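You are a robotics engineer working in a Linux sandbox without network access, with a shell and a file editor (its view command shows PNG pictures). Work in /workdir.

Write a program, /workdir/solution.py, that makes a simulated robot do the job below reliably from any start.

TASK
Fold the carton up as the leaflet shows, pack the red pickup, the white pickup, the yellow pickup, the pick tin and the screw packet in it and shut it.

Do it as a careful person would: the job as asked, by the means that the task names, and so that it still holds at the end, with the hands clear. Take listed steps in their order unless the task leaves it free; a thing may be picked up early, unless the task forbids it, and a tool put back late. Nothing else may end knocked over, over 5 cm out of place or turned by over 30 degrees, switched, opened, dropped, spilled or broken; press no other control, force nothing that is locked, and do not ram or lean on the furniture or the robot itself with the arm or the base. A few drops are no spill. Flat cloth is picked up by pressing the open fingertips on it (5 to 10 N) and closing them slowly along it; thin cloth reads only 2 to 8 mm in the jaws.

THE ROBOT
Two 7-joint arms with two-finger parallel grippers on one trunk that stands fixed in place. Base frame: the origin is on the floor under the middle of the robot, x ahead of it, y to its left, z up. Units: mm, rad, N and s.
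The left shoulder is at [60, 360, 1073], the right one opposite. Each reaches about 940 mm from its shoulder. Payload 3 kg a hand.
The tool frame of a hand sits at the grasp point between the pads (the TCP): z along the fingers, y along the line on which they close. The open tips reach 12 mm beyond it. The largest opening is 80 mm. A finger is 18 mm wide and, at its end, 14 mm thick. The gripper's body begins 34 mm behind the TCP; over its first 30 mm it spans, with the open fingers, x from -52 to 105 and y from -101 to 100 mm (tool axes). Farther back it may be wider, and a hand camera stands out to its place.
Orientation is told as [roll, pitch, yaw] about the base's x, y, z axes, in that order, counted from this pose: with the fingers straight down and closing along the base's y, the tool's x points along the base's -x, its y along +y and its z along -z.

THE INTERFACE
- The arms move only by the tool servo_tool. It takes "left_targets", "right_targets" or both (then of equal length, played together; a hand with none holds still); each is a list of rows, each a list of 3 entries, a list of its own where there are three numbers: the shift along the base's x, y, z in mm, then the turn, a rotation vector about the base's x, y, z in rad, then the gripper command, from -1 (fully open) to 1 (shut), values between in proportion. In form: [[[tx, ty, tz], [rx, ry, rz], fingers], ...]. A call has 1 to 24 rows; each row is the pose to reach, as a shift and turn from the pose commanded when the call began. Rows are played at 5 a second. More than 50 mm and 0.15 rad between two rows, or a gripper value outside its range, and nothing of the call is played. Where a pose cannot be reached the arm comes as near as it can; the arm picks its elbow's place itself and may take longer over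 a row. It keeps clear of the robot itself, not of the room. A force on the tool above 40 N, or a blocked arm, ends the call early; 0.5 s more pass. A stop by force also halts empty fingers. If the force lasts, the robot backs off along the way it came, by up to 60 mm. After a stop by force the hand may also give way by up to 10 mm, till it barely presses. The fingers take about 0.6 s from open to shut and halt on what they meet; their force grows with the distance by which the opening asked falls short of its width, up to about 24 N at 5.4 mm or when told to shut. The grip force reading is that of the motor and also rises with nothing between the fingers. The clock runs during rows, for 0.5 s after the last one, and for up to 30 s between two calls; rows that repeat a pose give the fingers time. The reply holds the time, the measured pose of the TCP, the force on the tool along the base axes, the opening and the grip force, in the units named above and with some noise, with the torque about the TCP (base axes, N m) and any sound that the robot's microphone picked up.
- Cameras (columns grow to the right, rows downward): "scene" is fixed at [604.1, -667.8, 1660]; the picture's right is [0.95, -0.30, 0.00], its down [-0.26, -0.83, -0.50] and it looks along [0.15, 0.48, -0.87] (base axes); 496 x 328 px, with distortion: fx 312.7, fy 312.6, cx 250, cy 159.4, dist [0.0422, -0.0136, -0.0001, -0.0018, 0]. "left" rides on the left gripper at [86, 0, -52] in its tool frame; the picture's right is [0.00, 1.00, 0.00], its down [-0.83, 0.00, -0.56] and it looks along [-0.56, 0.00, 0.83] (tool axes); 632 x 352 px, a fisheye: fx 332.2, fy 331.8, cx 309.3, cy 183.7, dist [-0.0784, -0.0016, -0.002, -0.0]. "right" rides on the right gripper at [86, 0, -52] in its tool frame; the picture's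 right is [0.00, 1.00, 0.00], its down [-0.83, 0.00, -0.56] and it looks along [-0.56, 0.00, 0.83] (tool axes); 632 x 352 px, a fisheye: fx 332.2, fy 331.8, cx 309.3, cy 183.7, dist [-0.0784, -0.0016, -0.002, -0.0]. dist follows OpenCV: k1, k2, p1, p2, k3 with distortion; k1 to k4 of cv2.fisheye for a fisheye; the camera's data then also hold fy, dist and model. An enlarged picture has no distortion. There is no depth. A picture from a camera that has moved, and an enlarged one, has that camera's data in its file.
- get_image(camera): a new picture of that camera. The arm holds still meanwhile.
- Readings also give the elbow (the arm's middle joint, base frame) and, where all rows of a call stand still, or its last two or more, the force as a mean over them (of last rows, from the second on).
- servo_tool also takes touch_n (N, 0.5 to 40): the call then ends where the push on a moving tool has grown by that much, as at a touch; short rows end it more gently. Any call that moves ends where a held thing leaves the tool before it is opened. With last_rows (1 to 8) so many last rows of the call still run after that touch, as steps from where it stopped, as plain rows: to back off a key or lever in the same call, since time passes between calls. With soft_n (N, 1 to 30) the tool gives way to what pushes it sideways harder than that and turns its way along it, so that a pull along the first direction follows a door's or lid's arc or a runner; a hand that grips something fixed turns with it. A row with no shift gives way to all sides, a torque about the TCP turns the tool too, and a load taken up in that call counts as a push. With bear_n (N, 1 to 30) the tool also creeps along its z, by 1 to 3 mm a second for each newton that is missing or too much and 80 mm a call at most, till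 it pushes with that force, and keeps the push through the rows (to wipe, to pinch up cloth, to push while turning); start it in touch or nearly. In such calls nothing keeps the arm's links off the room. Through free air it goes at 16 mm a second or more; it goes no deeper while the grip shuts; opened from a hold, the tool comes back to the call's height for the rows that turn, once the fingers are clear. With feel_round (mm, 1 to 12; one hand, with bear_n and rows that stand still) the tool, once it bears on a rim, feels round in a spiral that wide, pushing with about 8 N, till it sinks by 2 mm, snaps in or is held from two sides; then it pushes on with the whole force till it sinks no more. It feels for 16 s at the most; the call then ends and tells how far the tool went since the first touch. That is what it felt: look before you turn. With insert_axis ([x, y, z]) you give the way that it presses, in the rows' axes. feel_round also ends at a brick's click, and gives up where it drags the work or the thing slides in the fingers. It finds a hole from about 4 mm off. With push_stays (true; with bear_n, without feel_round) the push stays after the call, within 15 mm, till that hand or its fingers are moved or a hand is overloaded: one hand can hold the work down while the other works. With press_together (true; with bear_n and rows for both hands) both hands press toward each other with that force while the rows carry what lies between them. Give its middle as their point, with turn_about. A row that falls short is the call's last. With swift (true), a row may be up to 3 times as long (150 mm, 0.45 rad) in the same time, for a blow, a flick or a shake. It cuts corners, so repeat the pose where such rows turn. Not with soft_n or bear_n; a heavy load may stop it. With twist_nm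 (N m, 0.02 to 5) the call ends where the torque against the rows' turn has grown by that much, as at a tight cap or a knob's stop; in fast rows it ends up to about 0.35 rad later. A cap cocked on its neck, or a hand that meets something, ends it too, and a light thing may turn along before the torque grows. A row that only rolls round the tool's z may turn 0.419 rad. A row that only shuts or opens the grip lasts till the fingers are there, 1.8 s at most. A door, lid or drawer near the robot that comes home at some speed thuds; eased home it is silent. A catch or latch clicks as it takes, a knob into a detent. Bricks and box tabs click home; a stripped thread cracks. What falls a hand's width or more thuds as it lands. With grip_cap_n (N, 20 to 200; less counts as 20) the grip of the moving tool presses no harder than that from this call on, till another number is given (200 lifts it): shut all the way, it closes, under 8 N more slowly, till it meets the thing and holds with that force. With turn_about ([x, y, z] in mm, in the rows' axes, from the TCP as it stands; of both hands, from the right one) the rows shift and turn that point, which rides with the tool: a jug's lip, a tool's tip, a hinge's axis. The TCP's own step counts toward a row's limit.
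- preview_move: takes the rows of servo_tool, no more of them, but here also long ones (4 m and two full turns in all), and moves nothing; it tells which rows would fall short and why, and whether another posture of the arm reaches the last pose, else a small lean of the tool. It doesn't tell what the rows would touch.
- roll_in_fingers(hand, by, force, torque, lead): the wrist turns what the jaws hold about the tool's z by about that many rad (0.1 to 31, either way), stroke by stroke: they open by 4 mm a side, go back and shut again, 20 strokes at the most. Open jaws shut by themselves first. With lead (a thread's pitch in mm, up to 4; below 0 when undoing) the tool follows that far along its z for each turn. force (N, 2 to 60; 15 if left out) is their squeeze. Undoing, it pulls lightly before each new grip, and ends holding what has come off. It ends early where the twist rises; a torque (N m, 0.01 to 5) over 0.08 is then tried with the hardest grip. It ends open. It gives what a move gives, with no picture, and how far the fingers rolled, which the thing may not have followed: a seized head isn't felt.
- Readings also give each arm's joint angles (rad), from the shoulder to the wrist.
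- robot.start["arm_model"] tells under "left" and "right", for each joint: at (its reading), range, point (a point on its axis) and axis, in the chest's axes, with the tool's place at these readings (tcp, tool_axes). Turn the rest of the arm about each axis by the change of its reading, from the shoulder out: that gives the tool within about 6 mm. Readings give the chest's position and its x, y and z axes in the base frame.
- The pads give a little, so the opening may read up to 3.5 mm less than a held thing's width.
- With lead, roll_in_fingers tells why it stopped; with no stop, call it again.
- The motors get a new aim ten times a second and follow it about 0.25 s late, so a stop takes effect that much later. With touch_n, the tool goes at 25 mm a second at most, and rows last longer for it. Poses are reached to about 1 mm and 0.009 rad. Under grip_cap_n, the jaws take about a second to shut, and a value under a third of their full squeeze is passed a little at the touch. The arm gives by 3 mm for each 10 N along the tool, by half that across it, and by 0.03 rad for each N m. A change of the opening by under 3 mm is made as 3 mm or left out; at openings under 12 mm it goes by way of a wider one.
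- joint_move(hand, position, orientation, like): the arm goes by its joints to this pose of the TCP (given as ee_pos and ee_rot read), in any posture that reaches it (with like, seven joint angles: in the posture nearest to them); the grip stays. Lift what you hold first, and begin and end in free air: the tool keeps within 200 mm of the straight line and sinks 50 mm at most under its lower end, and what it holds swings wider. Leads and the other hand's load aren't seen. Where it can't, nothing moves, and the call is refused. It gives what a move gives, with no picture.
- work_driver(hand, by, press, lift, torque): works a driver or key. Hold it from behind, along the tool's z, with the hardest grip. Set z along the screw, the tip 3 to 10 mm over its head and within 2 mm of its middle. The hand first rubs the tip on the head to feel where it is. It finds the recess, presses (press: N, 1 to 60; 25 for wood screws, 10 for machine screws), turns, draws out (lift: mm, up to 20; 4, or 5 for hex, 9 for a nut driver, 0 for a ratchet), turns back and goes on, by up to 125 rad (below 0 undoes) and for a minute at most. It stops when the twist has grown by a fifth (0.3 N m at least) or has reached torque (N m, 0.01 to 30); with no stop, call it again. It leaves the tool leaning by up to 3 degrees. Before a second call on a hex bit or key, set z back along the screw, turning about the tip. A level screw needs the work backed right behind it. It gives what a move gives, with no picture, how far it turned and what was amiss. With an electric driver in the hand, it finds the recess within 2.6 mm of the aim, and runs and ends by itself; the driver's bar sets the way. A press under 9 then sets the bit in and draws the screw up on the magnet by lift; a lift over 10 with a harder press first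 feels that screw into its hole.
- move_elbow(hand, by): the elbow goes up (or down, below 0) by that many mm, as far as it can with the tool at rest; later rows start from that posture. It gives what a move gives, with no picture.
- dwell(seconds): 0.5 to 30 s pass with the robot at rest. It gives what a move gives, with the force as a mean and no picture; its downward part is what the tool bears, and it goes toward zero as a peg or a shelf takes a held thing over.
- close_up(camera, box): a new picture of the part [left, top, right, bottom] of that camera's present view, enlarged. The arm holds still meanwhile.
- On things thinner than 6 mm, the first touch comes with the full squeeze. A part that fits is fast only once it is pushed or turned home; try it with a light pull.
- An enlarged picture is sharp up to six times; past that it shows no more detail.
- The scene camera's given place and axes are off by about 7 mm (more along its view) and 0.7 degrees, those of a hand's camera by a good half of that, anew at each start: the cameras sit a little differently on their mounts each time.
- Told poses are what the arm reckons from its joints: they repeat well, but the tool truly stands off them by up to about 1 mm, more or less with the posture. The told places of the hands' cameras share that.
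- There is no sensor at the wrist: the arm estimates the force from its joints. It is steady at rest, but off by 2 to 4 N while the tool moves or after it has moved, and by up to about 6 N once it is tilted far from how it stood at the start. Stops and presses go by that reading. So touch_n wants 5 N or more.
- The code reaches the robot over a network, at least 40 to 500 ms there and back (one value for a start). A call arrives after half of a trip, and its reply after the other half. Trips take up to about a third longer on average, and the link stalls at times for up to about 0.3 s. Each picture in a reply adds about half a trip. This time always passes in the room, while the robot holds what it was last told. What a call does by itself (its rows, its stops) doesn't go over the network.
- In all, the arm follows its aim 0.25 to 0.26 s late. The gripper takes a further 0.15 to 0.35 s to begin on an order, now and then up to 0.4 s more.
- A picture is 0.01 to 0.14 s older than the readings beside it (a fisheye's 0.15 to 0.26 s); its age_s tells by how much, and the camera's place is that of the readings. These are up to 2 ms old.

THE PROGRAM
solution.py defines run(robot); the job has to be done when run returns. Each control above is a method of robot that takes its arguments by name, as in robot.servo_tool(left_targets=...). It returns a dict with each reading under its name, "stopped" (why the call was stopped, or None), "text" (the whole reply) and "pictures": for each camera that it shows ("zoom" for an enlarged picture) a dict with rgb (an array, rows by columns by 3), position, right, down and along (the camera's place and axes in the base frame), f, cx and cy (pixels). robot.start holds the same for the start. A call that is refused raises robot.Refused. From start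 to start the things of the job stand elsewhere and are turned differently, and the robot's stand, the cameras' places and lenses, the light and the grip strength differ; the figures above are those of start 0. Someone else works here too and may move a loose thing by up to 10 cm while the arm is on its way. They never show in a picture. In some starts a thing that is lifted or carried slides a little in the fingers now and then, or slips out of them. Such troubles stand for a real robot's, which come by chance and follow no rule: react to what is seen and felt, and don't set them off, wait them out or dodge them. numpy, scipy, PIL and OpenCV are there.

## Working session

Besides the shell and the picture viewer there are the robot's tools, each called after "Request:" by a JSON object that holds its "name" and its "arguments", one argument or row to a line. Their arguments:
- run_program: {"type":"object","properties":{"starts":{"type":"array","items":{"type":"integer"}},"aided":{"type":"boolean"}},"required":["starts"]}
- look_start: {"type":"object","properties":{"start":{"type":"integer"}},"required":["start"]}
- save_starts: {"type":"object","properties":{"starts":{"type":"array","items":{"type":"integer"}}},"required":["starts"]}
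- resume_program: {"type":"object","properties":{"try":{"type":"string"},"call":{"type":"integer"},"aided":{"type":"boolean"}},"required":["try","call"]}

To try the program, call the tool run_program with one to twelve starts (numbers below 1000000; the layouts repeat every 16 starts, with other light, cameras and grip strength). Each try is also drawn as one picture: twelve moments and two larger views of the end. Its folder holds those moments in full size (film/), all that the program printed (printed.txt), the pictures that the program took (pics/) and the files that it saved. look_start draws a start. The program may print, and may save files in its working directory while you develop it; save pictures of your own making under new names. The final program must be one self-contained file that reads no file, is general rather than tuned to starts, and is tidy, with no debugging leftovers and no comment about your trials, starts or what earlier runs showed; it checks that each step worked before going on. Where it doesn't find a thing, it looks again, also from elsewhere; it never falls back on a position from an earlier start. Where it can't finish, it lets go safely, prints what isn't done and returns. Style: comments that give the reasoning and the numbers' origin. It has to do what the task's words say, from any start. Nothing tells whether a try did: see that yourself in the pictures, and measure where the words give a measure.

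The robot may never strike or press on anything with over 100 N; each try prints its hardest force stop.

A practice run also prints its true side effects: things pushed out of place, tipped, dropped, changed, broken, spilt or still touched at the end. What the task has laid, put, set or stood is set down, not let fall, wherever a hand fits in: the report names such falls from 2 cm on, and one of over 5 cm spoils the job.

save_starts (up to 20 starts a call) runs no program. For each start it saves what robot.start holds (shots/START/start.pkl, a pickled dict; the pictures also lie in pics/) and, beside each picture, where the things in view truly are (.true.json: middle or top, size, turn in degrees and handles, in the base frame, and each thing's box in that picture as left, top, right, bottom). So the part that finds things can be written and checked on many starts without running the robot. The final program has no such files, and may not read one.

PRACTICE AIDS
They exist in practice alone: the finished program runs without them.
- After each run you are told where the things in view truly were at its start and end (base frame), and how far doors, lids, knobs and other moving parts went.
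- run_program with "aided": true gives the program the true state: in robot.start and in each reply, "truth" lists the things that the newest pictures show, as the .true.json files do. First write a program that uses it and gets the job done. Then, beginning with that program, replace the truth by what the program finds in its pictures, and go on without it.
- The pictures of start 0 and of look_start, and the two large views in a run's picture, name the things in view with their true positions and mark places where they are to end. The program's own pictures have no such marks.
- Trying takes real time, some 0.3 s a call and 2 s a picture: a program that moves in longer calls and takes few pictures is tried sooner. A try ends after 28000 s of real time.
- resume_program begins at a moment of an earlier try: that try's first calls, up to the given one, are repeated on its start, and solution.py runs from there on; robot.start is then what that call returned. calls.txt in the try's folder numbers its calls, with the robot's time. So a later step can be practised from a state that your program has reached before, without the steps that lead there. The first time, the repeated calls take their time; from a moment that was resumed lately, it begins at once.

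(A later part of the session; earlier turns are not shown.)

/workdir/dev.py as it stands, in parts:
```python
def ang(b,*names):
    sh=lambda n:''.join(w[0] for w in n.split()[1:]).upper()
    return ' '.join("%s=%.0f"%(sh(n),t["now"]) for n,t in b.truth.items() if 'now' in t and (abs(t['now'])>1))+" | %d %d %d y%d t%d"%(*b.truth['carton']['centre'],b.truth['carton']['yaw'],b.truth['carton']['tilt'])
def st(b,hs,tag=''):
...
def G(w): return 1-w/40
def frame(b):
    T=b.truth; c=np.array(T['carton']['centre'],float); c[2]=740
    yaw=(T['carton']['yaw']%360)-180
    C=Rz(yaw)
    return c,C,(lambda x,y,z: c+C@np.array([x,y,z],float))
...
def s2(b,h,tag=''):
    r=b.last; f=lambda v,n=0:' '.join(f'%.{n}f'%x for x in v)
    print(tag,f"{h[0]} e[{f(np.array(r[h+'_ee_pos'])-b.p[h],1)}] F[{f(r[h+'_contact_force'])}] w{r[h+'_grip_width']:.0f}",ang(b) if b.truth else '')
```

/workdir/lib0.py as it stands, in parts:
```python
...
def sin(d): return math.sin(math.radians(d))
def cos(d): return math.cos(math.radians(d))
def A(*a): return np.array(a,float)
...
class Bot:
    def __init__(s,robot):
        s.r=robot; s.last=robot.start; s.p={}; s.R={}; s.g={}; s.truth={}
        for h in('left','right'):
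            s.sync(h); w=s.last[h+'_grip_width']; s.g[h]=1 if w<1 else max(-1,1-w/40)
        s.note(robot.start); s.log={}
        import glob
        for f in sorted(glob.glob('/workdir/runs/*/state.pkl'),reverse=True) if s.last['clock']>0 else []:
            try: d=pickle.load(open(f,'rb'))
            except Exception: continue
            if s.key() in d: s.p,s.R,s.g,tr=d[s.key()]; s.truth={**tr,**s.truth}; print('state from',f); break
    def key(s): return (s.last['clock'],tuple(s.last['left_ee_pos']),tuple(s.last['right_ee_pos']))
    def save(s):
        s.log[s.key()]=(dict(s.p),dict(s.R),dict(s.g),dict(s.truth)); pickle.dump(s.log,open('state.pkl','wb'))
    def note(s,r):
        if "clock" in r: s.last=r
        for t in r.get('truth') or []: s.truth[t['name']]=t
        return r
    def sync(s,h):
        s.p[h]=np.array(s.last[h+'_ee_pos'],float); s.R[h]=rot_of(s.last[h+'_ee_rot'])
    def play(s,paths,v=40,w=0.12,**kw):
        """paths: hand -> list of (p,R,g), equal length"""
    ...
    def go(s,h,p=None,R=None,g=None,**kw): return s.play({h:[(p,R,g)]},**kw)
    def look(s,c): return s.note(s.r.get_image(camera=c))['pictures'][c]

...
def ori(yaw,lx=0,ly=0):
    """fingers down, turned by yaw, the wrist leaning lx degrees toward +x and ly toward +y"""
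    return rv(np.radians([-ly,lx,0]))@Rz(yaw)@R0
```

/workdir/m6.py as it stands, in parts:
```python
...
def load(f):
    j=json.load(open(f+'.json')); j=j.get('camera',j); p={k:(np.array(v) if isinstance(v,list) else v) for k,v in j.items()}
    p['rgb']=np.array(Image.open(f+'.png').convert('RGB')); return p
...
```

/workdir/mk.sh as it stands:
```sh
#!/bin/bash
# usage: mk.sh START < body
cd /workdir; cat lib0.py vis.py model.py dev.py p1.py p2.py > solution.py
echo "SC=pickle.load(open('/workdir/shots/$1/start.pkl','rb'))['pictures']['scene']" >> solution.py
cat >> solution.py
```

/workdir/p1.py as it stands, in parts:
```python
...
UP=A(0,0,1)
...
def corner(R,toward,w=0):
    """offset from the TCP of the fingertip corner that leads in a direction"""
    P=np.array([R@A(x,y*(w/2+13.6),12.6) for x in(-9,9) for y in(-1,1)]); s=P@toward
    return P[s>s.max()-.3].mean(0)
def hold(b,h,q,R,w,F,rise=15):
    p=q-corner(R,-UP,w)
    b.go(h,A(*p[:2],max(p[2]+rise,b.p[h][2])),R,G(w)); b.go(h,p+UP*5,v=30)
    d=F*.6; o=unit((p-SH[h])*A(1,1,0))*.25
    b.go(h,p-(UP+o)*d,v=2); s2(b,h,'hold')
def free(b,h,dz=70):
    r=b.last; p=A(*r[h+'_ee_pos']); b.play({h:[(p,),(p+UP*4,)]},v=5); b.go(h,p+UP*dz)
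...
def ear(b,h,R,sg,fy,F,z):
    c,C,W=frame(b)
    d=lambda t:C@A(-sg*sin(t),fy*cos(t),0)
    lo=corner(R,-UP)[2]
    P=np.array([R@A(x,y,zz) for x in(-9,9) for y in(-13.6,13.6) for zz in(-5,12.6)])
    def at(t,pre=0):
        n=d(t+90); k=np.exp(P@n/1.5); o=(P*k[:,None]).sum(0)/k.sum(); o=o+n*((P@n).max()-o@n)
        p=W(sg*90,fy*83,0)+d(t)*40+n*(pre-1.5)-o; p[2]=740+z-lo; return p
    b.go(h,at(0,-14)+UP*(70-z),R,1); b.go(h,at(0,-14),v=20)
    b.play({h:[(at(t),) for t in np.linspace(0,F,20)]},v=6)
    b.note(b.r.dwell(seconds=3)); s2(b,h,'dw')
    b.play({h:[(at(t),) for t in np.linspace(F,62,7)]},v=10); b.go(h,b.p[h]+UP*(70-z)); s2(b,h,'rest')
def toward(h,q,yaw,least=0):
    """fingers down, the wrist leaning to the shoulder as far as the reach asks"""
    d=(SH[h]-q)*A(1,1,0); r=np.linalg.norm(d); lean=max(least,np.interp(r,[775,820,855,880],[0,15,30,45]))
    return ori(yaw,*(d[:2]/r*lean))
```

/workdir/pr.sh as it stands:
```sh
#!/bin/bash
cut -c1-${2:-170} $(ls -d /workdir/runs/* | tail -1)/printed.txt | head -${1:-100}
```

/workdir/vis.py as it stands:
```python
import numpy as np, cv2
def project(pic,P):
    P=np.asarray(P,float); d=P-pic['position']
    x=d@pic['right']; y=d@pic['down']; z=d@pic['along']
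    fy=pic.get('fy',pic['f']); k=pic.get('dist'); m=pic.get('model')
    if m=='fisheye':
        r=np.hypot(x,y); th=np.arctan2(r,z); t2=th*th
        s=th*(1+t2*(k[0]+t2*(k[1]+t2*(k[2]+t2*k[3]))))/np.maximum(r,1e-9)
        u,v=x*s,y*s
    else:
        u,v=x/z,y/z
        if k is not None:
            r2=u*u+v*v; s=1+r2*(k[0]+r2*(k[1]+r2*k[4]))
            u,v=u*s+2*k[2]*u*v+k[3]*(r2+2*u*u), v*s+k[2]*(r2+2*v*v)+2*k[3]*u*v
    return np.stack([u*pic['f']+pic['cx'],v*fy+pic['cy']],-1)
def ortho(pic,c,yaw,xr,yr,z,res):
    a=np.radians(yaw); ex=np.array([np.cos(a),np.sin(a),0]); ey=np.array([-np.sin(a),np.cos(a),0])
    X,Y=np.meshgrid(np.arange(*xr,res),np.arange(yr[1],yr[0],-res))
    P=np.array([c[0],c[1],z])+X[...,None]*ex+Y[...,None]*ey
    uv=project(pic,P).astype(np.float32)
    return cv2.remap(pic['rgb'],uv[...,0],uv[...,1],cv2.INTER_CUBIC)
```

Request:
{"name": "run_program", "arguments": {
  "starts": [15],
  "aided": true
}}

```text
start 15: the program ran to its end; ended at 196 s after 87 calls; force stops 0; side effects: px box is still touched; px box left back ear is still touched; picture: runs/026_start15/film.png
truly, at the start (base frame, mm): carton middle [699.0, -320.0, 741.0], turned 163.0 degrees; red pickup middle [829.0, 22.0, 758.0], turned -86.0 degrees; carton inside top [699.0, -321.0, 743.0], turned 163.0 degrees; white pickup middle [771.0, 15.0, 758.0], turned -95.0 degrees; yellow pickup middle [713.0, 7.0, 758.0], turned -88.0 degrees; pick tin middle [640.0, 54.0, 757.0], turned -80.0 degrees; screw packet middle [639.0, -26.0, 757.0], turned -96.0 degrees; grey t-shirt middle [715.0, 306.0, 781.0], its own corners (two of the hem, then the upper outer ends) [[579.0, 350.0, 742.0], [715.0, 324.0, 741.0], [629.0, 229.0, 743.0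], [645.0, 384.0, 741.0]], the middle of its top edge [854.0, 297.0, 749.0], 13% lying open; packing board middle [724.0, 13.0, 744.0], turned -90.0 degrees; carton right back ear middle [560.0, -393.0, 741.0], turned to 0.0 degrees (shut 90.0, open 0.0); carton right side middle [593.0, -287.0, 741.0], turned to 0.0 degrees (shut 90.0, open 0.0); carton right lid wing middle [538.0, -501.0, 741.0], turned to 0.0 degrees (shut 90.0, open 0.0); carton right front ear middle [626.0, -179.0, 741.0], turned to -0.0 degrees (shut 90.0, open 0.0); carton back wall middle [666.0, -426.0, 741.0], turned to -0.0 degrees (shut 90.0, open 0.0); carton inner wall middle [748.0, -160.0, 741.0], turned to 0.0 degrees (shut 90.0, open 0.0); carton lid middle [635.0, -527.0, 741.0], turned to -0.0 degrees (shut 90.0, open 0.0)
truly, at the end (base frame, mm): carton middle [639.0, -264.0, 741.0], turned 175.0 degrees; red pickup middle [831.0, 23.0, 758.0], turned -88.0 degrees; carton inside top [639.0, -266.0, 743.0], turned 175.0 degrees; white pickup middle [773.0, 17.0, 758.0], turned -97.0 degrees; yellow pickup middle [715.0, 10.0, 758.0], turned -90.0 degrees; screw packet middle [640.0, -22.0, 757.0], turned -98.0 degrees; carton left back ear middle [697.0, -355.0, 771.0], turned to 83.9 degrees (shut 90.0, open 0.0); carton back wall middle [630.0, -375.0, 741.0], turned to 0.1 degrees (shut 90.0, open 0.0); carton left side middle [731.0, -272.0, 766.0], turned to 77.5 degrees (shut 90.0, open 0.0); carton right back ear middle [555.0, -361.0, 769.0], turned to 39.6 degrees (shut 90.0, open 0.0); carton right front ear middle [583.0, -170.0, 772.0], turned to 80.0 degrees (shut 90.0, open 0.0); carton right side middle [547.0, -256.0, 765.0], turned to 76.4 degrees (shut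 90.0, open 0.0); carton left front ear middle [711.0, -181.0, 772.0], turned to 79.4 degrees (shut 90.0, open 0.0); carton front wall middle [649.0, -153.0, 742.0], turned to -0.0 degrees (shut 90.0, open 0.0); carton wall top middle [651.0, -125.0, 742.0], turned to 1.2 degrees (shut 90.0, open 0.0); carton lid middle [620.0, -480.0, 742.0], turned to -0.1 degrees (shut 90.0, open 0.0)
truly, parts that move: carton right back ear turns from 90 (shut) to 0 (open) degrees: 0 at the start, -9.7 to 88.8 on the way, 39.6 at the end; carton right side turns from 90 (shut) to 0 (open) degrees: 0 at the start, 0 to 140.8 on the way, 76.4 at the end; carton right lid wing turns from 90 (shut) to 0 (open) degrees: 0 at the start, 0 to 0.2 on the way, 0.2 at the end; carton right front ear turns from 90 (shut) to 0 (open) degrees: -0 at the start, -9.5 to 140.1 on the way, 80 at the end; carton back wall turns from 90 (shut) to 0 (open) degrees: -0 at the start, -1.8 to 0.2 on the way, 0.1 at the end; carton inner wall turns from 90 (shut) to 0 (open) degrees: 0 at the start, 0 to 0.7 on the way, 0.4 at the end; carton lid turns from 90 (shut) to 0 (open) degrees: -0 at the start, -0.1 to 0.1 on the way, -0.1 at the end; carton left side turns from 90 (shut) to 0 (open) degrees: 0 at the start, -0.1 to 139.9 on the way, 77.5 at the end
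shoved r e[-1.1 0.4 -0.5] F[1 1 -1] w80  | 630 -307 742 y170 t0
shoved r e[-0.3 0.4 -0.9] F[2 -0 -1] w80  | 631 -291 741 y174 t0
hold l e[2.3 -1.3 11.5] F[2 -1 16] w0  | 631 -291 741 y174 t0
down r e[-0.6 0.2 0.2] F[-1 2 2] w0  | 631 -291 741 y174 t0
push r e[4.0 -1.5 2.7] F[14 -2 -1] w0 LS=3 | 628 -291 741 y174 t0
62 r e[2.4 -1.0 2.2] F[7 -3 2] w0 LS=58 | 628 -291 741 y174 t0
rest r e[-0.5 -0.8 0.7] F[0 1 -2] w0 LS=26 | 628 -291 741 y174 t0
hold l e[1.8 -1.7 13.0] F[0 2 20] w79 LS=26 | 628 -291 742 y174 t0
146 r e[2.0 -1.4 3.8] F[4 -1 8] w0 LS=140 LFE=-8 LBE=-8 | 628 -291 741 y174 t0
rest r e[-0.0 -0.5 -0.3] F[-1 -0 -0] w0 LS=80 | 628 -291 742 y174 t0
146 r e[0.2 0.0 2.2] F[-6 1 8] w0 RBE=-10 RS=141 RFE=-10 LS=80 | 631 -292 741 y175 t0
rest r e[0.4 -0.0 -0.2] F[-1 3 -1] w0 RS=80 LS=80 | 631 -292 742 y175 t0
dw r e[-1.0 -8.3 1.2] F[-7 -22 6] w0 RBE=89 RS=92 LS=80 | 647 -266 742 y177 t0
rest r e[-1.0 -0.4 -0.2] F[0 2 -1] w0 RBE=50 RS=80 LS=80 | 647 -268 742 y177 t0
dw r e[-0.0 -0.1 -0.4] F[-2 -1 -1] w0 RBE=50 RS=80 BW=-2 LS=71 WT=2 LBE=154 | 637 -264 742 y175 t0
rest r e[-0.4 0.1 -0.6] F[-2 -1 -2] w0 RBE=50 RS=80 BW=-2 LS=71 WT=2 LBE=88 | 637 -264 742 y175 t0
hold r e[1.9 0.6 9.9] F[-6 1 21] w0 RBE=50 RS=80 LS=74 WT=1 LBE=85 | 639 -264 741 y175 t0
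dw l e[-0.4 0.2 0.6] F[4 3 1] w0 RBE=50 RS=80 LS=80 LFE=138 WT=1 LBE=84 | 639 -264 741 y175 t0
rest l e[0.3 0.2 -1.0] F[2 0 -0] w0 RBE=50 RS=80 LS=78 LFE=79 WT=1 LBE=84 | 639 -264 741 y175 t0
dw l e[0.1 0.7 0.7] F[2 1 1] w0 RBE=40 RS=77 RFE=140 LS=78 LFE=79 WT=1 LBE=84 | 639 -264 741 y175 t0
rest l e[0.2 0.7 -0.4] F[1 -0 0] w0 RBE=40 RS=76 RFE=80 LS=78 LFE=79 WT=1 LBE=84 | 639 -264 741 y175 t0
```

```bash
cd /workdir; grep -n -A3 dwell runs/026*/calls.txt | head -12; python3 - <<'E'
s=open('/workdir/p1.py').read()
s=s.replace("p=W(sg*90,fy*83,0)+d(t)*40+n*(pre-1.5)-o; p[2]=740+z-lo; return p","p=W(sg*91,fy*83,0)+d(t)*np.interp(t,[40,90,140],[45,33,38])+n*(pre-1.5)-o; p[2]=740+z+np.interp(t,[40,100],[-8,4])-lo; return p")
s=s.replace("    b.play({h:[(at(t),) for t in np.linspace(0,F,20)]},v=6)\n","    b.play({h:[(at(t),) for t in np.linspace(0,80,11)]},v=7); s2(b,h,'80')\n    b.play({h:[(at(t),) for t in np.linspace(80,F,9)]},v=7)\n")
open('/workdir/p1.py','w').write(s)
E
cat > p2.py <<'E'
def roll(b):
    c,C,W=frame(b); x=-35; h=L
    R=C@ori(-90)
    # P: the finger's lower edge that faces the carton
    def at(y,z,R=R): return W(x,y,z)-R@A(-9,0,12.6)
    G0=G(0)
    b.go(h,at(200,70),R,G0); b.go(h,at(200,6),v=30); b.go(h,at(200,-.7),v=1.5); s2(b,h,'down')
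    b.go(h,at(192-7,-.5),v=2); s2(b,h,'push')
    pol=lambda a,r:(86.5+r*cos(a),r*sin(a)-.5)
    for seg in ([(5,98),(10,97.5),(20,97),(30,96.5)],[(40,95.5),(50,94),(60,92),(70,90)],[(80,88),(90,86),(100,86),(106,86)]):
        b.play({h:[(at(*pol(*k)),) for k in seg]},v=4); s2(b,h,str(seg[-1]))
    b.look(L)
    for y,z in ((56,76),(54,68),(54,62)):
        b.go(h,at(y,z),v=3); s2(b,h,f'{y} {z}')
    b.look(L)
E
./mk.sh 15 <<'E'
def run(robot):
    b=Bot(robot)
    c,C,W=frame(b)
    for sg in(-1,1): ear(b,Rt,C@ori(90),sg,-1,142,25)
    free(b,L,90)
    hold(b,Rt,W(25,-50,3),C@ori(90,-10,-8),0,20); b.look(L)
    ear(b,L,toward(L,W(70,70,0),135),1,1,142,29)
    ear(b,L,C@ori(-90,0,10),-1,1,142,25)
    b.go(L,W(0,150,150),ori(-90,0,10)); b.look(L)
    roll(b)
E
```

```text
40:40 82.2 s dwell
41-41 85.1 s servo_tool
42-42 86.5 s servo_tool
43-43 89.3 s servo_tool
--
49:49 102.9 s dwell
50-50 106.0 s servo_tool
51-51 107.1 s servo_tool
52-52 108.8 s servo_tool
--
56:56 121.5 s dwell
57-57 124.0 s servo_tool
```

Request:
{"name": "resume_program", "arguments": {
  "try": "026_start15",
  "call": 51,
  "aided": true
}}

```text
start 15: the program ran to its end; ended at 215 s after 48 calls; force stops 1, the hardest at 40 N; side effects: px box is still touched; picture: runs/027_start15/film.png
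truly, at the start (base frame, mm): carton middle [699.0, -320.0, 741.0], turned 163.0 degrees; red pickup middle [829.0, 22.0, 758.0], turned -86.0 degrees; carton inside top [699.0, -321.0, 743.0], turned 163.0 degrees; white pickup middle [771.0, 15.0, 758.0], turned -95.0 degrees; yellow pickup middle [713.0, 7.0, 758.0], turned -88.0 degrees; pick tin middle [640.0, 54.0, 757.0], turned -80.0 degrees; screw packet middle [639.0, -26.0, 757.0], turned -96.0 degrees; grey t-shirt middle [715.0, 306.0, 781.0], its own corners (two of the hem, then the upper outer ends) [[579.0, 350.0, 742.0], [715.0, 324.0, 741.0], [629.0, 229.0, 743.0], [645.0, 384.0, 741.0]], the middle of its top edge [854.0, 297.0, 749.0], 13% lying open; packing board middle [724.0, 13.0, 744.0], turned -90.0 degrees; carton right back ear middle [560.0, -393.0, 741.0], turned to 0.0 degrees (shut 90.0, open 0.0); carton right side middle [593.0, -287.0, 741.0], turned to 0.0 degrees (shut 90.0, open 0.0); carton right lid wing middle [538.0, -501.0, 741.0], turned to 0.0 degrees (shut 90.0, open 0.0); carton right front ear middle [626.0, -179.0, 741.0], turned to -0.0 degrees (shut 90.0, open 0.0); carton back wall middle [666.0, -426.0, 741.0], turned to -0.0 degrees (shut 90.0, open 0.0); carton inner wall middle [748.0, -160.0, 741.0], turned to 0.0 degrees (shut 90.0, open 0.0); carton lid middle [635.0, -527.0, 741.0], turned to -0.0 degrees (shut 90.0, open 0.0)
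truly, at the end (base frame, mm): carton middle [630.0, -291.0, 741.0], turned 175.0 degrees; red pickup middle [830.0, 18.0, 758.0], turned -83.0 degrees; carton inside top [630.0, -292.0, 743.0], turned 175.0 degrees; carton right front ear middle [574.0, -199.0, 772.0], turned to 84.0 degrees (shut 90.0, open 0.0); carton left back ear middle [689.0, -384.0, 772.0], turned to 80.1 degrees (shut 90.0, open 0.0); carton left side middle [723.0, -299.0, 765.0], turned to 74.3 degrees (shut 90.0, open 0.0); carton back wall middle [620.0, -401.0, 741.0], turned to 0.0 degrees (shut 90.0, open 0.0); carton front wall middle [640.0, -180.0, 742.0], turned to 0.1 degrees (shut 90.0, open 0.0); carton right side middle [538.0, -282.0, 765.0], turned to 76.1 degrees (shut 90.0, open 0.0); carton wall top middle [643.0, -152.0, 742.0], turned to -0.4 degrees (shut 90.0, open 0.0); carton left front ear middle [704.0, -207.0, 773.0], turned to 77.4 degrees (shut 90.0, open 0.0); carton right back ear middle [557.0, -372.0, 772.0], turned to 80.8 degrees (shut 90.0, open 0.0); carton inner wall middle [645.0, -125.0, 742.0], turned to 0.4 degrees (shut 90.0, open 0.0); carton lid middle [611.0, -507.0, 742.0], turned to -0.0 degrees (shut 90.0, open 0.0); carton left lid wing middle [711.0, -519.0, 742.0], turned to 0.0 degrees (shut 90.0, open 0.0); carton right lid wing middle [510.0, -501.0, 742.0], turned to -0.0 degrees (shut 90.0, open 0.0)
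truly, parts that move: carton right back ear turns from 90 (shut) to 0 (open) degrees: 0 at the start, -9.7 to 142.9 on the way, 80.8 at the end; carton right side turns from 90 (shut) to 0 (open) degrees: 0 at the start, 0 to 140.8 on the way, 76.1 at the end; carton right lid wing turns from 90 (shut) to 0 (open) degrees: 0 at the start, 0 to 0 on the way, -0 at the end; carton right front ear turns from 90 (shut) to 0 (open) degrees: -0 at the start, -9.5 to 147.4 on the way, 84 at the end; carton back wall turns from 90 (shut) to 0 (open) degrees: -0 at the start, -0.6 to 0.1 on the way, 0 at the end; carton inner wall turns from 90 (shut) to 0 (open) degrees: 0 at the start, 0 to 0.6 on the way, 0.4 at the end; carton lid turns from 90 (shut) to 0 (open) degrees: -0 at the start, -0 to -0 on the way, -0 at the end; carton left side turns from 90 (shut) to 0 (open) degrees: 0 at the start, -0.1 to 139.9 on the way, 74.3 at the end
80 r e[-0.6 0.2 0.4] F[0 -2 -2] w0 RS=85 LS=80 RBE=81 | 631 -292 742 y175 t0
dw r e[-1.4 0.2 0.8] F[2 -1 0] w0 RS=80 LS=80 RBE=142 | 631 -292 742 y175 t0
rest r e[-1.4 0.7 0.2] F[0 3 -1] w0 RS=76 LS=80 RBE=81 | 631 -292 742 y175 t0
80 r e[-0.6 0.0 0.4] F[-0 -1 -2] w0 RS=76 LS=84 RBE=81 LBE=82 | 631 -292 742 y175 t0
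dw r e[-0.7 0.0 0.7] F[-2 -2 2] w0 RS=76 LS=80 RBE=81 LBE=140 | 631 -292 742 y175 t0
rest r e[-0.6 0.6 -0.4] F[0 1 -2] w0 RS=76 LS=76 RBE=81 LBE=80 | 631 -292 742 y175 t0
hold r e[2.1 -0.0 9.4] F[-3 -1 18] w0 RS=76 LS=76 RBE=81 LBE=80 | 630 -291 741 y175 t0
80 l e[-3.3 2.4 -12.6] F[2 2 -0] w0 LFE=77 RS=76 LS=86 RBE=81 LBE=80 | 630 -291 741 y175 t0
dw l e[-3.8 2.3 -12.3] F[3 1 0] w0 LFE=136 RS=76 LS=77 RBE=81 LBE=80 | 630 -291 741 y175 t0
rest l e[-3.6 2.8 -13.4] F[2 1 -1] w0 LFE=77 RS=76 LS=74 RBE=81 LBE=80 | 630 -291 741 y175 t0
80 l e[-3.9 1.8 -12.6] F[0 1 0] w0 RFE=76 LFE=77 RS=79 LS=74 RBE=81 LBE=80 | 630 -291 741 y175 t0
dw l e[-3.1 2.0 -12.6] F[3 1 -1] w0 RFE=147 LFE=77 RS=77 LS=74 RBE=81 LBE=80 | 630 -291 741 y175 t0
rest l e[-3.6 2.0 -13.6] F[2 1 -0] w0 RFE=84 LFE=77 RS=76 LS=74 RBE=81 LBE=80 | 630 -291 741 y175 t0
   stopped: stopped in row 3 (left hand): the force on the tool passed its limit at 40 N (the readings are from after the stop); the commanded pose is now the measured one
down l e[-0.2 0.1 9.9] F[-7 7 20] w0 RFE=84 LFE=77 RS=76 LS=74 RBE=81 LBE=80 | 630 -291 741 y175 t0
push l e[3.6 -0.0 9.5] F[4 4 18] w0 RFE=84 LFE=77 RS=76 LS=74 RBE=81 LBE=80 | 630 -291 741 y175 t0
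(30, 96.5) l e[0.1 0.4 -0.5] F[1 1 -2] w0 RFE=84 LFE=77 RS=76 LS=74 RBE=81 LBE=80 | 630 -291 741 y175 t0
(70, 90) l e[0.1 0.5 -0.7] F[2 3 1] w0 RFE=84 LFE=77 RS=76 LS=74 RBE=81 LBE=80 | 630 -291 741 y175 t0
(106, 86) l e[0.2 0.4 -0.8] F[0 2 1] w0 RFE=84 LFE=77 RS=76 LS=74 RBE=81 LBE=80 | 630 -291 741 y175 t0
56 76 l e[0.3 0.6 -1.1] F[2 0 -1] w0 RFE=84 LFE=77 RS=76 LS=74 RBE=81 LBE=80 | 630 -291 741 y175 t0
54 68 l e[-0.2 0.2 0.1] F[1 -0 2] w0 RFE=84 LFE=77 RS=76 LS=74 RBE=81 LBE=80 | 630 -291 741 y175 t0
54 62 l e[0.5 -0.2 -1.2] F[1 1 -1] w0 RFE=84 LFE=77 RS=76 LS=74 RBE=81 LBE=80 | 630 -291 741 y175 t0
```

```bash
cd /workdir; ./pr.sh 3; python3 -c "
import pickle
for r in ('026','027'):
    d=pickle.load(open(f'runs/{r}_start15/state.pkl','rb'))
    print([k for k in d if 104<k[0]<111])"; head -3 runs/027*/calls.txt; grep -n -A3 dwell runs/027*/calls.txt | tail -12; sed -n 50,53p runs/027*/calls.txt
```

```text
80 r e[-0.6 0.2 0.4] F[0 -2 -2] w0 RS=85 LS=80 RBE=81 | 631 -292 742 y175 t0
dw r e[-1.4 0.2 0.8] F[2 -1 0] w0 RS=80 LS=80 RBE=142 | 631 -292 742 y175 t0
rest r e[-1.4 0.7 0.2] F[0 3 -1] w0 RS=76 LS=80 RBE=81 | 631 -292 742 y175 t0
[(106.0, (647.4, -138.8, 756.5), (518.1, -217.6, 793.2)), (107.1, (647.4, -138.8, 756.5), (512.9, -218.1, 842.6)), (108.8, (647.4, -138.8, 756.5), (502.2, -404.2, 822.5)), (110.9, (647.4, -138.8, 756.5), (501.9, -403.8, 775.3))]
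[(108.8, (647.8, -138.6, 756.6), (499.6, -408.8, 814.7)), (110.9, (647.8, -138.6, 756.6), (499.8, -408.6, 769.9))]
1 2.2 s servo_tool
2 2.4 s get_image
3 4.3 s servo_tool
65-65 141.6 s servo_tool
66-66 142.7 s servo_tool
--
76:76 165.6 s dwell
77-77 167.9 s servo_tool
78-78 169.0 s servo_tool
79-79 173.9 s servo_tool
--
83:83 185.6 s dwell
84-84 188.1 s servo_tool
85-85 189.3 s servo_tool
86-86 190.6 s servo_tool
50 106.0 s servo_tool
51 107.1 s servo_tool
52 108.8 s servo_tool
53 110.9 s servo_tool
```

```bash
cd /workdir; python3 - <<'E'
s=open('/workdir/lib0.py').read()
s=s.replace("""            if s.key() in d: s.p,s.R,s.g,tr=d[s.key()]; s.truth={**tr,**s.truth}; print('state from',f); break""",
"""            k0=s.key(); ds=lambda k:abs(k[0]-k0[0])*2+np.linalg.norm(np.array(k[1:])-k0[1:])
            k=min(d,key=ds) if d else None
            if k and ds(k)<4: s.p,s.R,s.g,tr=d[k]; s.truth={**tr,**s.truth}; print('state from',f[14:-10]); break
        else: print('NO STATE')""")
s=s.replace("""        if "clock" in r: s.last=r
""","""        if "clock" in r: s.last=r
""")
s=s.replace("def look(s,c): return s.note(s.r.get_image(camera=c))['pictures'][c]","def look(s,c): r=s.note(s.r.get_image(camera=c)); s.save(); return r['pictures'][c]")
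open('/workdir/lib0.py','w').write(s)
E
sed -n 86,90p runs/027*/calls.txt
./mk.sh 15 <<'E'
def run(robot):
    b=Bot(robot); b.sync(L)
    roll(b)
E
```

```text
86 190.6 s servo_tool
87 190.8 s get_image
88 192.4 s servo_tool
89 193.8 s servo_tool
90 196.2 s servo_tool
```

Request:
{"name": "resume_program", "arguments": {
  "try": "027_start15",
  "call": 86,
  "aided": true
}}

```text
start 15: the program ran to its end; ended at 214 s after 12 calls; force stops 0; side effects: px box is still touched; picture: runs/028_start15/film.png
truly, at the start (base frame, mm): carton middle [699.0, -320.0, 741.0], turned 163.0 degrees; red pickup middle [829.0, 22.0, 758.0], turned -86.0 degrees; carton inside top [699.0, -321.0, 743.0], turned 163.0 degrees; white pickup middle [771.0, 15.0, 758.0], turned -95.0 degrees; yellow pickup middle [713.0, 7.0, 758.0], turned -88.0 degrees; pick tin middle [640.0, 54.0, 757.0], turned -80.0 degrees; screw packet middle [639.0, -26.0, 757.0], turned -96.0 degrees; grey t-shirt middle [715.0, 306.0, 781.0], its own corners (two of the hem, then the upper outer ends) [[579.0, 350.0, 742.0], [715.0, 324.0, 741.0], [629.0, 229.0, 743.0], [645.0, 384.0, 741.0]], the middle of its top edge [854.0, 297.0, 749.0], 13% lying open; packing board middle [724.0, 13.0, 744.0], turned -90.0 degrees; carton right back ear middle [560.0, -393.0, 741.0], turned to 0.0 degrees (shut 90.0, open 0.0); carton right side middle [593.0, -287.0, 741.0], turned to 0.0 degrees (shut 90.0, open 0.0); carton right lid wing middle [538.0, -501.0, 741.0], turned to 0.0 degrees (shut 90.0, open 0.0); carton right front ear middle [626.0, -179.0, 741.0], turned to -0.0 degrees (shut 90.0, open 0.0); carton back wall middle [666.0, -426.0, 741.0], turned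 to -0.0 degrees (shut 90.0, open 0.0); carton inner wall middle [748.0, -160.0, 741.0], turned to 0.0 degrees (shut 90.0, open 0.0); carton lid middle [635.0, -527.0, 741.0], turned to -0.0 degrees (shut 90.0, open 0.0)
truly, at the end (base frame, mm): carton middle [630.0, -291.0, 741.0], turned 175.0 degrees; red pickup middle [826.0, 18.0, 758.0], turned -84.0 degrees; carton inside top [630.0, -292.0, 743.0], turned 175.0 degrees; carton left back ear middle [689.0, -384.0, 772.0], turned to 80.1 degrees (shut 90.0, open 0.0); carton right front ear middle [574.0, -199.0, 772.0], turned to 84.0 degrees (shut 90.0, open 0.0); carton left side middle [723.0, -299.0, 765.0], turned to 74.3 degrees (shut 90.0, open 0.0); carton back wall middle [620.0, -401.0, 741.0], turned to 0.1 degrees (shut 90.0, open 0.0); carton front wall middle [640.0, -180.0, 742.0], turned to 0.1 degrees (shut 90.0, open 0.0); carton right side middle [538.0, -282.0, 765.0], turned to 76.1 degrees (shut 90.0, open 0.0); carton wall top middle [642.0, -152.0, 742.0], turned to -0.4 degrees (shut 90.0, open 0.0); carton right back ear middle [556.0, -372.0, 772.0], turned to 80.8 degrees (shut 90.0, open 0.0); carton left front ear middle [703.0, -207.0, 773.0], turned to 77.4 degrees (shut 90.0, open 0.0); carton inner wall middle [645.0, -125.0, 742.0], turned to 0.4 degrees (shut 90.0, open 0.0); carton lid middle [611.0, -507.0, 742.0], turned to -0.1 degrees (shut 90.0, open 0.0); carton left lid wing middle [711.0, -519.0, 742.0], turned to 0.0 degrees (shut 90.0, open 0.0); carton right lid wing middle [510.0, -501.0, 742.0], turned to -0.0 degrees (shut 90.0, open 0.0)
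truly, parts that move: carton right back ear turns from 90 (shut) to 0 (open) degrees: 0 at the start, -0.9 to 142.9 on the way, 80.8 at the end; carton right side turns from 90 (shut) to 0 (open) degrees: 0 at the start, 0 to 85.3 on the way, 76.1 at the end; carton right lid wing turns from 90 (shut) to 0 (open) degrees: 0 at the start, 0 to 0 on the way, -0 at the end; carton right front ear turns from 90 (shut) to 0 (open) degrees: -0 at the start, -1 to 147.4 on the way, 84 at the end; carton back wall turns from 90 (shut) to 0 (open) degrees: -0 at the start, -0.6 to 0.1 on the way, 0.1 at the end; carton inner wall turns from 90 (shut) to 0 (open) degrees: 0 at the start, 0 to 0.6 on the way, 0.4 at the end; carton lid turns from 90 (shut) to 0 (open) degrees: -0 at the start, -0.1 to -0 on the way, -0.1 at the end; carton wall top turns from 90 (shut) to 0 (open) degrees: -0.5 at the start, -0.5 to -0.4 on the way, -0.4 at the end
state from 027_start15
down l e[0.4 -0.2 9.5] F[-6 5 20] w0 RFE=84 LFE=77 RS=76 LS=74 RBE=81 LBE=80 | 630 -291 741 y175 t0
push l e[3.9 1.9 9.5] F[1 10 17] w0 RFE=84 LFE=77 RS=76 LS=74 RBE=81 LBE=80 | 630 -291 741 y175 t0
(30, 96.5) l e[0.6 -0.4 0.9] F[0 1 0] w0 RFE=84 LFE=77 RS=76 LS=74 RBE=81 LBE=80 | 630 -291 741 y175 t0
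(70, 90) l e[-0.4 -0.7 0.5] F[1 1 1] w0 RFE=84 LFE=77 RS=76 LS=74 RBE=81 LBE=80 | 630 -291 741 y175 t0
(106, 86) l e[-0.1 -0.4 0.2] F[2 1 0] w0 RFE=84 LFE=77 RS=76 LS=74 RBE=81 LBE=80 | 630 -291 741 y175 t0
56 76 l e[0.5 -0.4 0.4] F[3 0 1] w0 RFE=84 LFE=77 RS=76 LS=74 RBE=81 LBE=80 | 630 -291 741 y175 t0
54 68 l e[0.5 -0.2 0.6] F[2 -1 1] w0 RFE=84 LFE=77 RS=76 LS=74 RBE=81 LBE=80 | 630 -291 741 y175 t0
54 62 l e[-0.1 -1.0 0.4] F[1 -0 1] w0 RFE=84 LFE=77 RS=76 LS=74 RBE=81 LBE=80 | 630 -291 741 y175 t0
```

```bash
cd /workdir; sed -i 's/x=-35; h=L/x=-5; h=L/; s/at(200,/at(192.5,/g; s/at(192-7,-.5)/at(189-7,-.5)/; s/(5,98),(10,97.5),(20,97),(30,96.5)/(5,95.5),(10,95.5),(20,95.5),(30,95)/; s/(40,95.5),(50,94),(60,92),(70,90)/(40,94),(50,93),(60,91),(70,89)/' p2.py
./mk.sh 15 <<'E'
def run(robot):
    b=Bot(robot); b.sync(L)
    roll(b)
E
```

```text
(no output)
```

Request:
{"name": "resume_program", "arguments": {
  "try": "027_start15",
  "call": 86,
  "aided": true
}}

```text
start 15: the program crashed; ended at 210 s after 7 calls; force stops 0; side effects: px box is still touched; px box inner is still touched; picture: runs/029_start15/film.png
truly, at the start (base frame, mm): carton middle [699.0, -320.0, 741.0], turned 163.0 degrees; red pickup middle [829.0, 22.0, 758.0], turned -86.0 degrees; carton inside top [699.0, -321.0, 743.0], turned 163.0 degrees; white pickup middle [771.0, 15.0, 758.0], turned -95.0 degrees; yellow pickup middle [713.0, 7.0, 758.0], turned -88.0 degrees; pick tin middle [640.0, 54.0, 757.0], turned -80.0 degrees; screw packet middle [639.0, -26.0, 757.0], turned -96.0 degrees; grey t-shirt middle [715.0, 306.0, 781.0], its own corners (two of the hem, then the upper outer ends) [[579.0, 350.0, 742.0], [715.0, 324.0, 741.0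], [629.0, 229.0, 743.0], [645.0, 384.0, 741.0]], the middle of its top edge [854.0, 297.0, 749.0], 13% lying open; packing board middle [724.0, 13.0, 744.0], turned -90.0 degrees; carton right back ear middle [560.0, -393.0, 741.0], turned to 0.0 degrees (shut 90.0, open 0.0); carton right side middle [593.0, -287.0, 741.0], turned to 0.0 degrees (shut 90.0, open 0.0); carton right lid wing middle [538.0, -501.0, 741.0], turned to 0.0 degrees (shut 90.0, open 0.0); carton right front ear middle [626.0, -179.0, 741.0], turned to -0.0 degrees (shut 90.0, open 0.0); carton back wall middle [666.0, -426.0, 741.0], turned to -0.0 degrees (shut 90.0, open 0.0); carton inner wall middle [748.0, -160.0, 741.0], turned to 0.0 degrees (shut 90.0, open 0.0); carton lid middle [635.0, -527.0, 741.0], turned to -0.0 degrees (shut 90.0, open 0.0)
truly, at the end (base frame, mm): carton middle [630.0, -294.0, 741.0], turned 175.0 degrees; red pickup middle [829.0, 22.0, 758.0], turned -86.0 degrees; carton inside top [630.0, -295.0, 743.0], turned 175.0 degrees; carton inner wall middle [637.0, -218.0, 818.0], turned to 6.4 degrees (shut 90.0, open 0.0); carton wall top middle [638.0, -205.0, 794.0], turned to 26.0 degrees (shut 90.0, open 0.0); carton left back ear middle [689.0, -387.0, 772.0], turned to 80.1 degrees (shut 90.0, open 0.0); carton front wall middle [638.0, -206.0, 766.0], turned to 86.2 degrees (shut 90.0, open 0.0); carton left side middle [723.0, -302.0, 765.0], turned to 74.2 degrees (shut 90.0, open 0.0); carton back wall middle [620.0, -404.0, 741.0], turned to 0.1 degrees (shut 90.0, open 0.0); carton right front ear middle [574.0, -204.0, 772.0], turned to 88.5 degrees (shut 90.0, open 0.0); carton left front ear middle [702.0, -216.0, 773.0], turned to 89.4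 degrees (shut 90.0, open 0.0); carton right back ear middle [556.0, -375.0, 772.0], turned to 80.8 degrees (shut 90.0, open 0.0); carton right side middle [538.0, -285.0, 765.0], turned to 76.1 degrees (shut 90.0, open 0.0); carton lid middle [611.0, -510.0, 742.0], turned to -0.1 degrees (shut 90.0, open 0.0); carton left lid wing middle [711.0, -522.0, 742.0], turned to 0.0 degrees (shut 90.0, open 0.0); carton right lid wing middle [510.0, -504.0, 742.0], turned to -0.0 degrees (shut 90.0, open 0.0)
truly, parts that move: carton right back ear turns from 90 (shut) to 0 (open) degrees: 0 at the start, 0 to 80.9 on the way, 80.8 at the end; carton right side turns from 90 (shut) to 0 (open) degrees: 0 at the start, 0 to 76.1 on the way, 76.1 at the end; carton right lid wing turns from 90 (shut) to 0 (open) degrees: 0 at the start, 0 to 0 on the way, -0 at the end; carton right front ear turns from 90 (shut) to 0 (open) degrees: -0 at the start, -0 to 88.5 on the way, 88.5 at the end; carton back wall turns from 90 (shut) to 0 (open) degrees: -0 at the start, -0 to 0.1 on the way, 0.1 at the end; carton inner wall turns from 90 (shut) to 0 (open) degrees: 0 at the start, 0 to 13.9 on the way, 6.4 at the end; carton lid turns from 90 (shut) to 0 (open) degrees: -0 at the start, -0.1 to -0 on the way, -0.1 at the end; carton left back ear turns from 90 (shut) to 0 (open) degrees: 80.1 at the start, 80.1 to 80.1 on the way, 80.1 at the end
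state from 027_start15
down l e[0.5 -1.1 0.9] F[4 -0 3] w0 RFE=84 LFE=77 RS=76 LS=74 RBE=81 LBE=80 | 630 -291 741 y175 t0
push l e[2.0 5.6 0.9] F[-0 14 6] w0 RFE=84 LFE=77 RS=76 LS=74 RBE=81 LBE=80 | 630 -293 741 y175 t0
(30, 95) l e[1.0 3.5 -0.9] F[1 9 1] w0 IW=14 WT=16 FW=14 RFE=84 LFE=77 RS=76 LS=74 RBE=81 LBE=80 | 630 -294 741 y175 t0
(70, 89) l e[0.6 0.3 -0.6] F[2 4 0] w0 IW=10 WT=33 FW=49 RFE=84 LFE=77 RS=76 LS=74 RBE=81 LBE=80 | 630 -294 741 y175 t0
   note: ['left hand out of reach, approached as far as the arm can: row 13 (row 13: the arm is stretched; short by 4.0 mm and 0.0 rad)']
Traceback (most recent call last):
  File "solution.py", line 252, in run
    roll(b)
    ~~~~^^^
  File "solution.py", line 244, in roll
    b.play({h:[(at(*pol(*k)),) for k in seg]},v=4); s2(b,h,str(seg[-1]))
    ~~~~~~^^^^^^^^^^^^^^^^^^^^^^^^^^^^^^^^^^^^^^^^
  File "solution.py", line 67, in play
    s.save(); raise SystemError('short')
              ^^^^^^^^^^^^^^^^^^^^^^^^^^
SystemError: short
```

```bash
cd /workdir; cat > p2.py <<'E'
def lead(R,toward,w=0,side=(-1,1),soft=1.):
    P=np.array([R@A(x,s*(w/2+y),12.6) for x in(-9,9) for s in side for y in(0,13.6)]); d=P@toward
    k=np.exp((d-d.max())/soft); o=k@P/k.sum(); return o+toward*(d.max()-o@toward)
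def roll(b):
    c,C,W=frame(b); x=-20; h=L; w=50
    R=C@ori(-90,-11); Y=C[:,1]
    def at(y,z,R=R): return W(x,y,z)-corner(R,-Y-UP-.3*C[:,0],w)
    b.go(h,at(192.5,70),R,G(w)); b.go(h,at(192.5,6),v=30); b.go(h,at(192.5,-.3),v=1.5); s2(b,h,'down')
    b.go(h,at(189-6,0),v=2); s2(b,h,'push')
    pol=lambda a,r:(86.5+r*cos(a),r*sin(a))
    for seg in ([(5,96.5),(10,96),(20,96),(30,95)],[(40,94),(50,93),(60,91),(70,89)],[(80,88),(90,86),(100,86),(106,86)]):
        b.play({h:[(at(*pol(*k)),) for k in seg]},v=4); s2(b,h,str(seg[-1]))
    for y,z in ((53,75),(47,68),(44,62)):
        b.go(h,at(y,z),v=4); s2(b,h,f'{y} {z}')
    free(b,Rt,20); b.go(Rt,W(20,-120,150)); s2(b,h,'alone'); 
    x=-20
    Rs=[C@ori(yaw,-11) for yaw in np.linspace(-90,0,10)]
    b.play({h:[(at(44-4*i/9,62,Q),Q) for i,Q in enumerate(Rs)]},v=8,w=.1); s2(b,h,'pivot'); R=Rs[-1]
    b.look(Rt)
    for z in (52,42,30,18):
        b.go(h,at(40,z,R),v=4); s2(b,h,f'{z}')
    b.look(Rt)
    p=b.p[h]
    for ww in (40,30,20,12,0):
        b.go(h,p,g=G(ww)); s2(b,h,f'w{ww}')
    b.look(Rt)
    b.go(h,p,g=G(40)); s2(b,h,'open')
E
./mk.sh 15 <<'E'
def run(robot):
    b=Bot(robot); b.sync(L)
    roll(b)
E
```

```text
(no output)
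```

Request:
{"name": "resume_program", "arguments": {
  "try": "027_start15",
  "call": 86,
  "aided": true
}}

```text
start 15: the program crashed; ended at 211 s after 9 calls; force stops 0; side effects: px box is still touched; picture: runs/030_start15/film.png
truly, at the start (base frame, mm): carton middle [699.0, -320.0, 741.0], turned 163.0 degrees; red pickup middle [829.0, 22.0, 758.0], turned -86.0 degrees; carton inside top [699.0, -321.0, 743.0], turned 163.0 degrees; white pickup middle [771.0, 15.0, 758.0], turned -95.0 degrees; yellow pickup middle [713.0, 7.0, 758.0], turned -88.0 degrees; pick tin middle [640.0, 54.0, 757.0], turned -80.0 degrees; screw packet middle [639.0, -26.0, 757.0], turned -96.0 degrees; grey t-shirt middle [715.0, 306.0, 781.0], its own corners (two of the hem, then the upper outer ends) [[579.0, 350.0, 742.0], [715.0, 324.0, 741.0], [629.0, 229.0, 743.0], [645.0, 384.0, 741.0]], the middle of its top edge [854.0, 297.0, 749.0], 13% lying open; packing board middle [724.0, 13.0, 744.0], turned -90.0 degrees; carton right back ear middle [560.0, -393.0, 741.0], turned to 0.0 degrees (shut 90.0, open 0.0); carton right side middle [593.0, -287.0, 741.0], turned to 0.0 degrees (shut 90.0, open 0.0); carton right lid wing middle [538.0, -501.0, 741.0], turned to 0.0 degrees (shut 90.0, open 0.0); carton right front ear middle [626.0, -179.0, 741.0], turned to -0.0 degrees (shut 90.0, open 0.0); carton back wall middle [666.0, -426.0, 741.0], turned to -0.0 degrees (shut 90.0, open 0.0); carton inner wall middle [748.0, -160.0, 741.0], turned to 0.0 degrees (shut 90.0, open 0.0); carton lid middle [635.0, -527.0, 741.0], turned to -0.0 degrees (shut 90.0, open 0.0)
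truly, at the end (base frame, mm): carton middle [630.0, -293.0, 741.0], turned 175.0 degrees; red pickup middle [829.0, 22.0, 758.0], turned -86.0 degrees; carton inside top [630.0, -294.0, 743.0], turned 175.0 degrees; carton left back ear middle [689.0, -386.0, 772.0], turned to 80.1 degrees (shut 90.0, open 0.0); carton left side middle [723.0, -300.0, 765.0], turned to 74.3 degrees (shut 90.0, open 0.0); carton back wall middle [620.0, -404.0, 741.0], turned to 0.1 degrees (shut 90.0, open 0.0); carton left front ear middle [703.0, -209.0, 773.0], turned to 77.4 degrees (shut 90.0, open 0.0); carton right front ear middle [573.0, -201.0, 772.0], turned to 84.0 degrees (shut 90.0, open 0.0); carton front wall middle [639.0, -182.0, 742.0], turned to 0.9 degrees (shut 90.0, open 0.0); carton right back ear middle [557.0, -374.0, 772.0], turned to 80.8 degrees (shut 90.0, open 0.0); carton wall top middle [641.0, -154.0, 742.0], turned to 1.1 degrees (shut 90.0, open 0.0); carton right side middle [538.0, -285.0, 765.0], turned to 76.1 degrees (shut 90.0, open 0.0); carton inner wall middle [644.0, -127.0, 744.0], turned to 1.2 degrees (shut 90.0, open 0.0); carton lid middle [611.0, -509.0, 742.0], turned to -0.1 degrees (shut 90.0, open 0.0); carton left lid wing middle [712.0, -521.0, 742.0], turned to 0.0 degrees (shut 90.0, open 0.0); carton right lid wing middle [510.0, -504.0, 742.0], turned to -0.0 degrees (shut 90.0, open 0.0)
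truly, parts that move: carton right back ear turns from 90 (shut) to 0 (open) degrees: 0 at the start, 0 to 80.9 on the way, 80.8 at the end; carton right side turns from 90 (shut) to 0 (open) degrees: 0 at the start, 0 to 76.1 on the way, 76.1 at the end; carton right lid wing turns from 90 (shut) to 0 (open) degrees: 0 at the start, 0 to 0 on the way, -0 at the end; carton right front ear turns from 90 (shut) to 0 (open) degrees: -0 at the start, -0 to 84.1 on the way, 84 at the end; carton back wall turns from 90 (shut) to 0 (open) degrees: -0 at the start, -0 to 0.1 on the way, 0.1 at the end; carton inner wall turns from 90 (shut) to 0 (open) degrees: 0 at the start, 0 to 1.2 on the way, 1.2 at the end; carton lid turns from 90 (shut) to 0 (open) degrees: -0 at the start, -0.1 to -0 on the way, -0.1 at the end; carton left back ear turns from 90 (shut) to 0 (open) degrees: 80.1 at the start, 80.1 to 80.1 on the way, 80.1 at the end
state from 027_start15
down l e[0.6 -1.0 0.8] F[2 2 1] w50 RFE=84 LFE=77 RS=76 LS=74 RBE=81 LBE=80 | 630 -291 741 y175 t0
push l e[1.6 4.8 0.5] F[2 10 1] w50 RFE=84 LFE=77 RS=76 LS=74 RBE=81 LBE=80 | 630 -292 741 y175 t0
(30, 95) l e[0.6 -0.2 0.6] F[1 1 -0] w50 IW=1 WT=1 RFE=84 LFE=77 RS=76 LS=74 RBE=81 LBE=80 | 630 -293 741 y175 t0
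(70, 89) l e[-0.1 -0.8 -0.4] F[0 2 2] w50 IW=1 WT=1 RFE=84 LFE=77 RS=76 LS=74 RBE=81 LBE=80 | 630 -293 741 y175 t0
(106, 86) l e[0.6 -0.9 1.0] F[1 0 0] w50 IW=1 WT=1 RFE=84 LFE=77 RS=76 LS=74 RBE=81 LBE=80 | 630 -293 741 y175 t0
53 75 l e[-0.5 0.6 0.3] F[1 0 0] w50 IW=1 WT=1 RFE=84 LFE=77 RS=76 LS=74 RBE=81 LBE=80 | 630 -293 741 y175 t0
   note: ['left hand out of reach, approached as far as the arm can: row 1 (row 1: the arm is stretched; short by 4.0 mm and 0.0 rad)']
Traceback (most recent call last):
  File "solution.py", line 264, in run
    roll(b)
    ~~~~^^^
  File "solution.py", line 247, in roll
    b.go(h,at(y,z),v=4); s2(b,h,f'{y} {z}')
    ~~~~^^^^^^^^^^^^^^^
  File "solution.py", line 70, in go
    def go(s,h,p=None,R=None,g=None,**kw): return s.play({h:[(p,R,g)]},**kw)
                                                  ~~~~~~^^^^^^^^^^^^^^^^^^^^
  File "solution.py", line 67, in play
    s.save(); raise SystemError('short')
              ^^^^^^^^^^^^^^^^^^^^^^^^^^
SystemError: short
```

```bash
cd /workdir; python3 - <<'E'
s=open('/workdir/lib0.py').read()
s=s.replace("""for n,t in b.truth.items() if 'now' in t and (abs(t['now'])>1))""","""for n,t in sorted(b.truth.items()) if 'now' in t and (abs(t['now'])>1) and (not SHOW or sh(n) in SHOW))""")
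s=s.replace("def ang(b","SHOW=[]\ndef ang(b")
open('/workdir/lib0.py','w').write(s)
E
./mk.sh 15 <<'E'
def run(robot):
    b=Bot(robot); b.sync(L); SHOW[:]=['FW','WT','IW']
    c,C,W=frame(b); x=-20; h=L; w=50
    R=C@ori(-90,-11); Y=C[:,1]
    def at(y,z,R=R): return W(x,y,z)-corner(R,-Y-UP-.3*C[:,0],w)
    b.go(h,at(192.5,70),R,G(w)); b.go(h,at(192.5,6),v=30); b.go(h,at(192.5,-.3),v=1.5); s2(b,h,'down')
    b.go(h,at(189-6,0),v=2); s2(b,h,'push')
    pol=lambda a,r:(86.5+r*cos(a),r*sin(a))
    for k in [(2,96.5),(4,96.5),(6,96.5),(8,96.5),(10,96),(13,96),(16,96),(20,96),(25,95.5),(30,95),(40,94)]:
        b.play({h:[(at(*pol(*k)),)]},v=4); s2(b,h,str(k))
E
```

```text
(no output)
```

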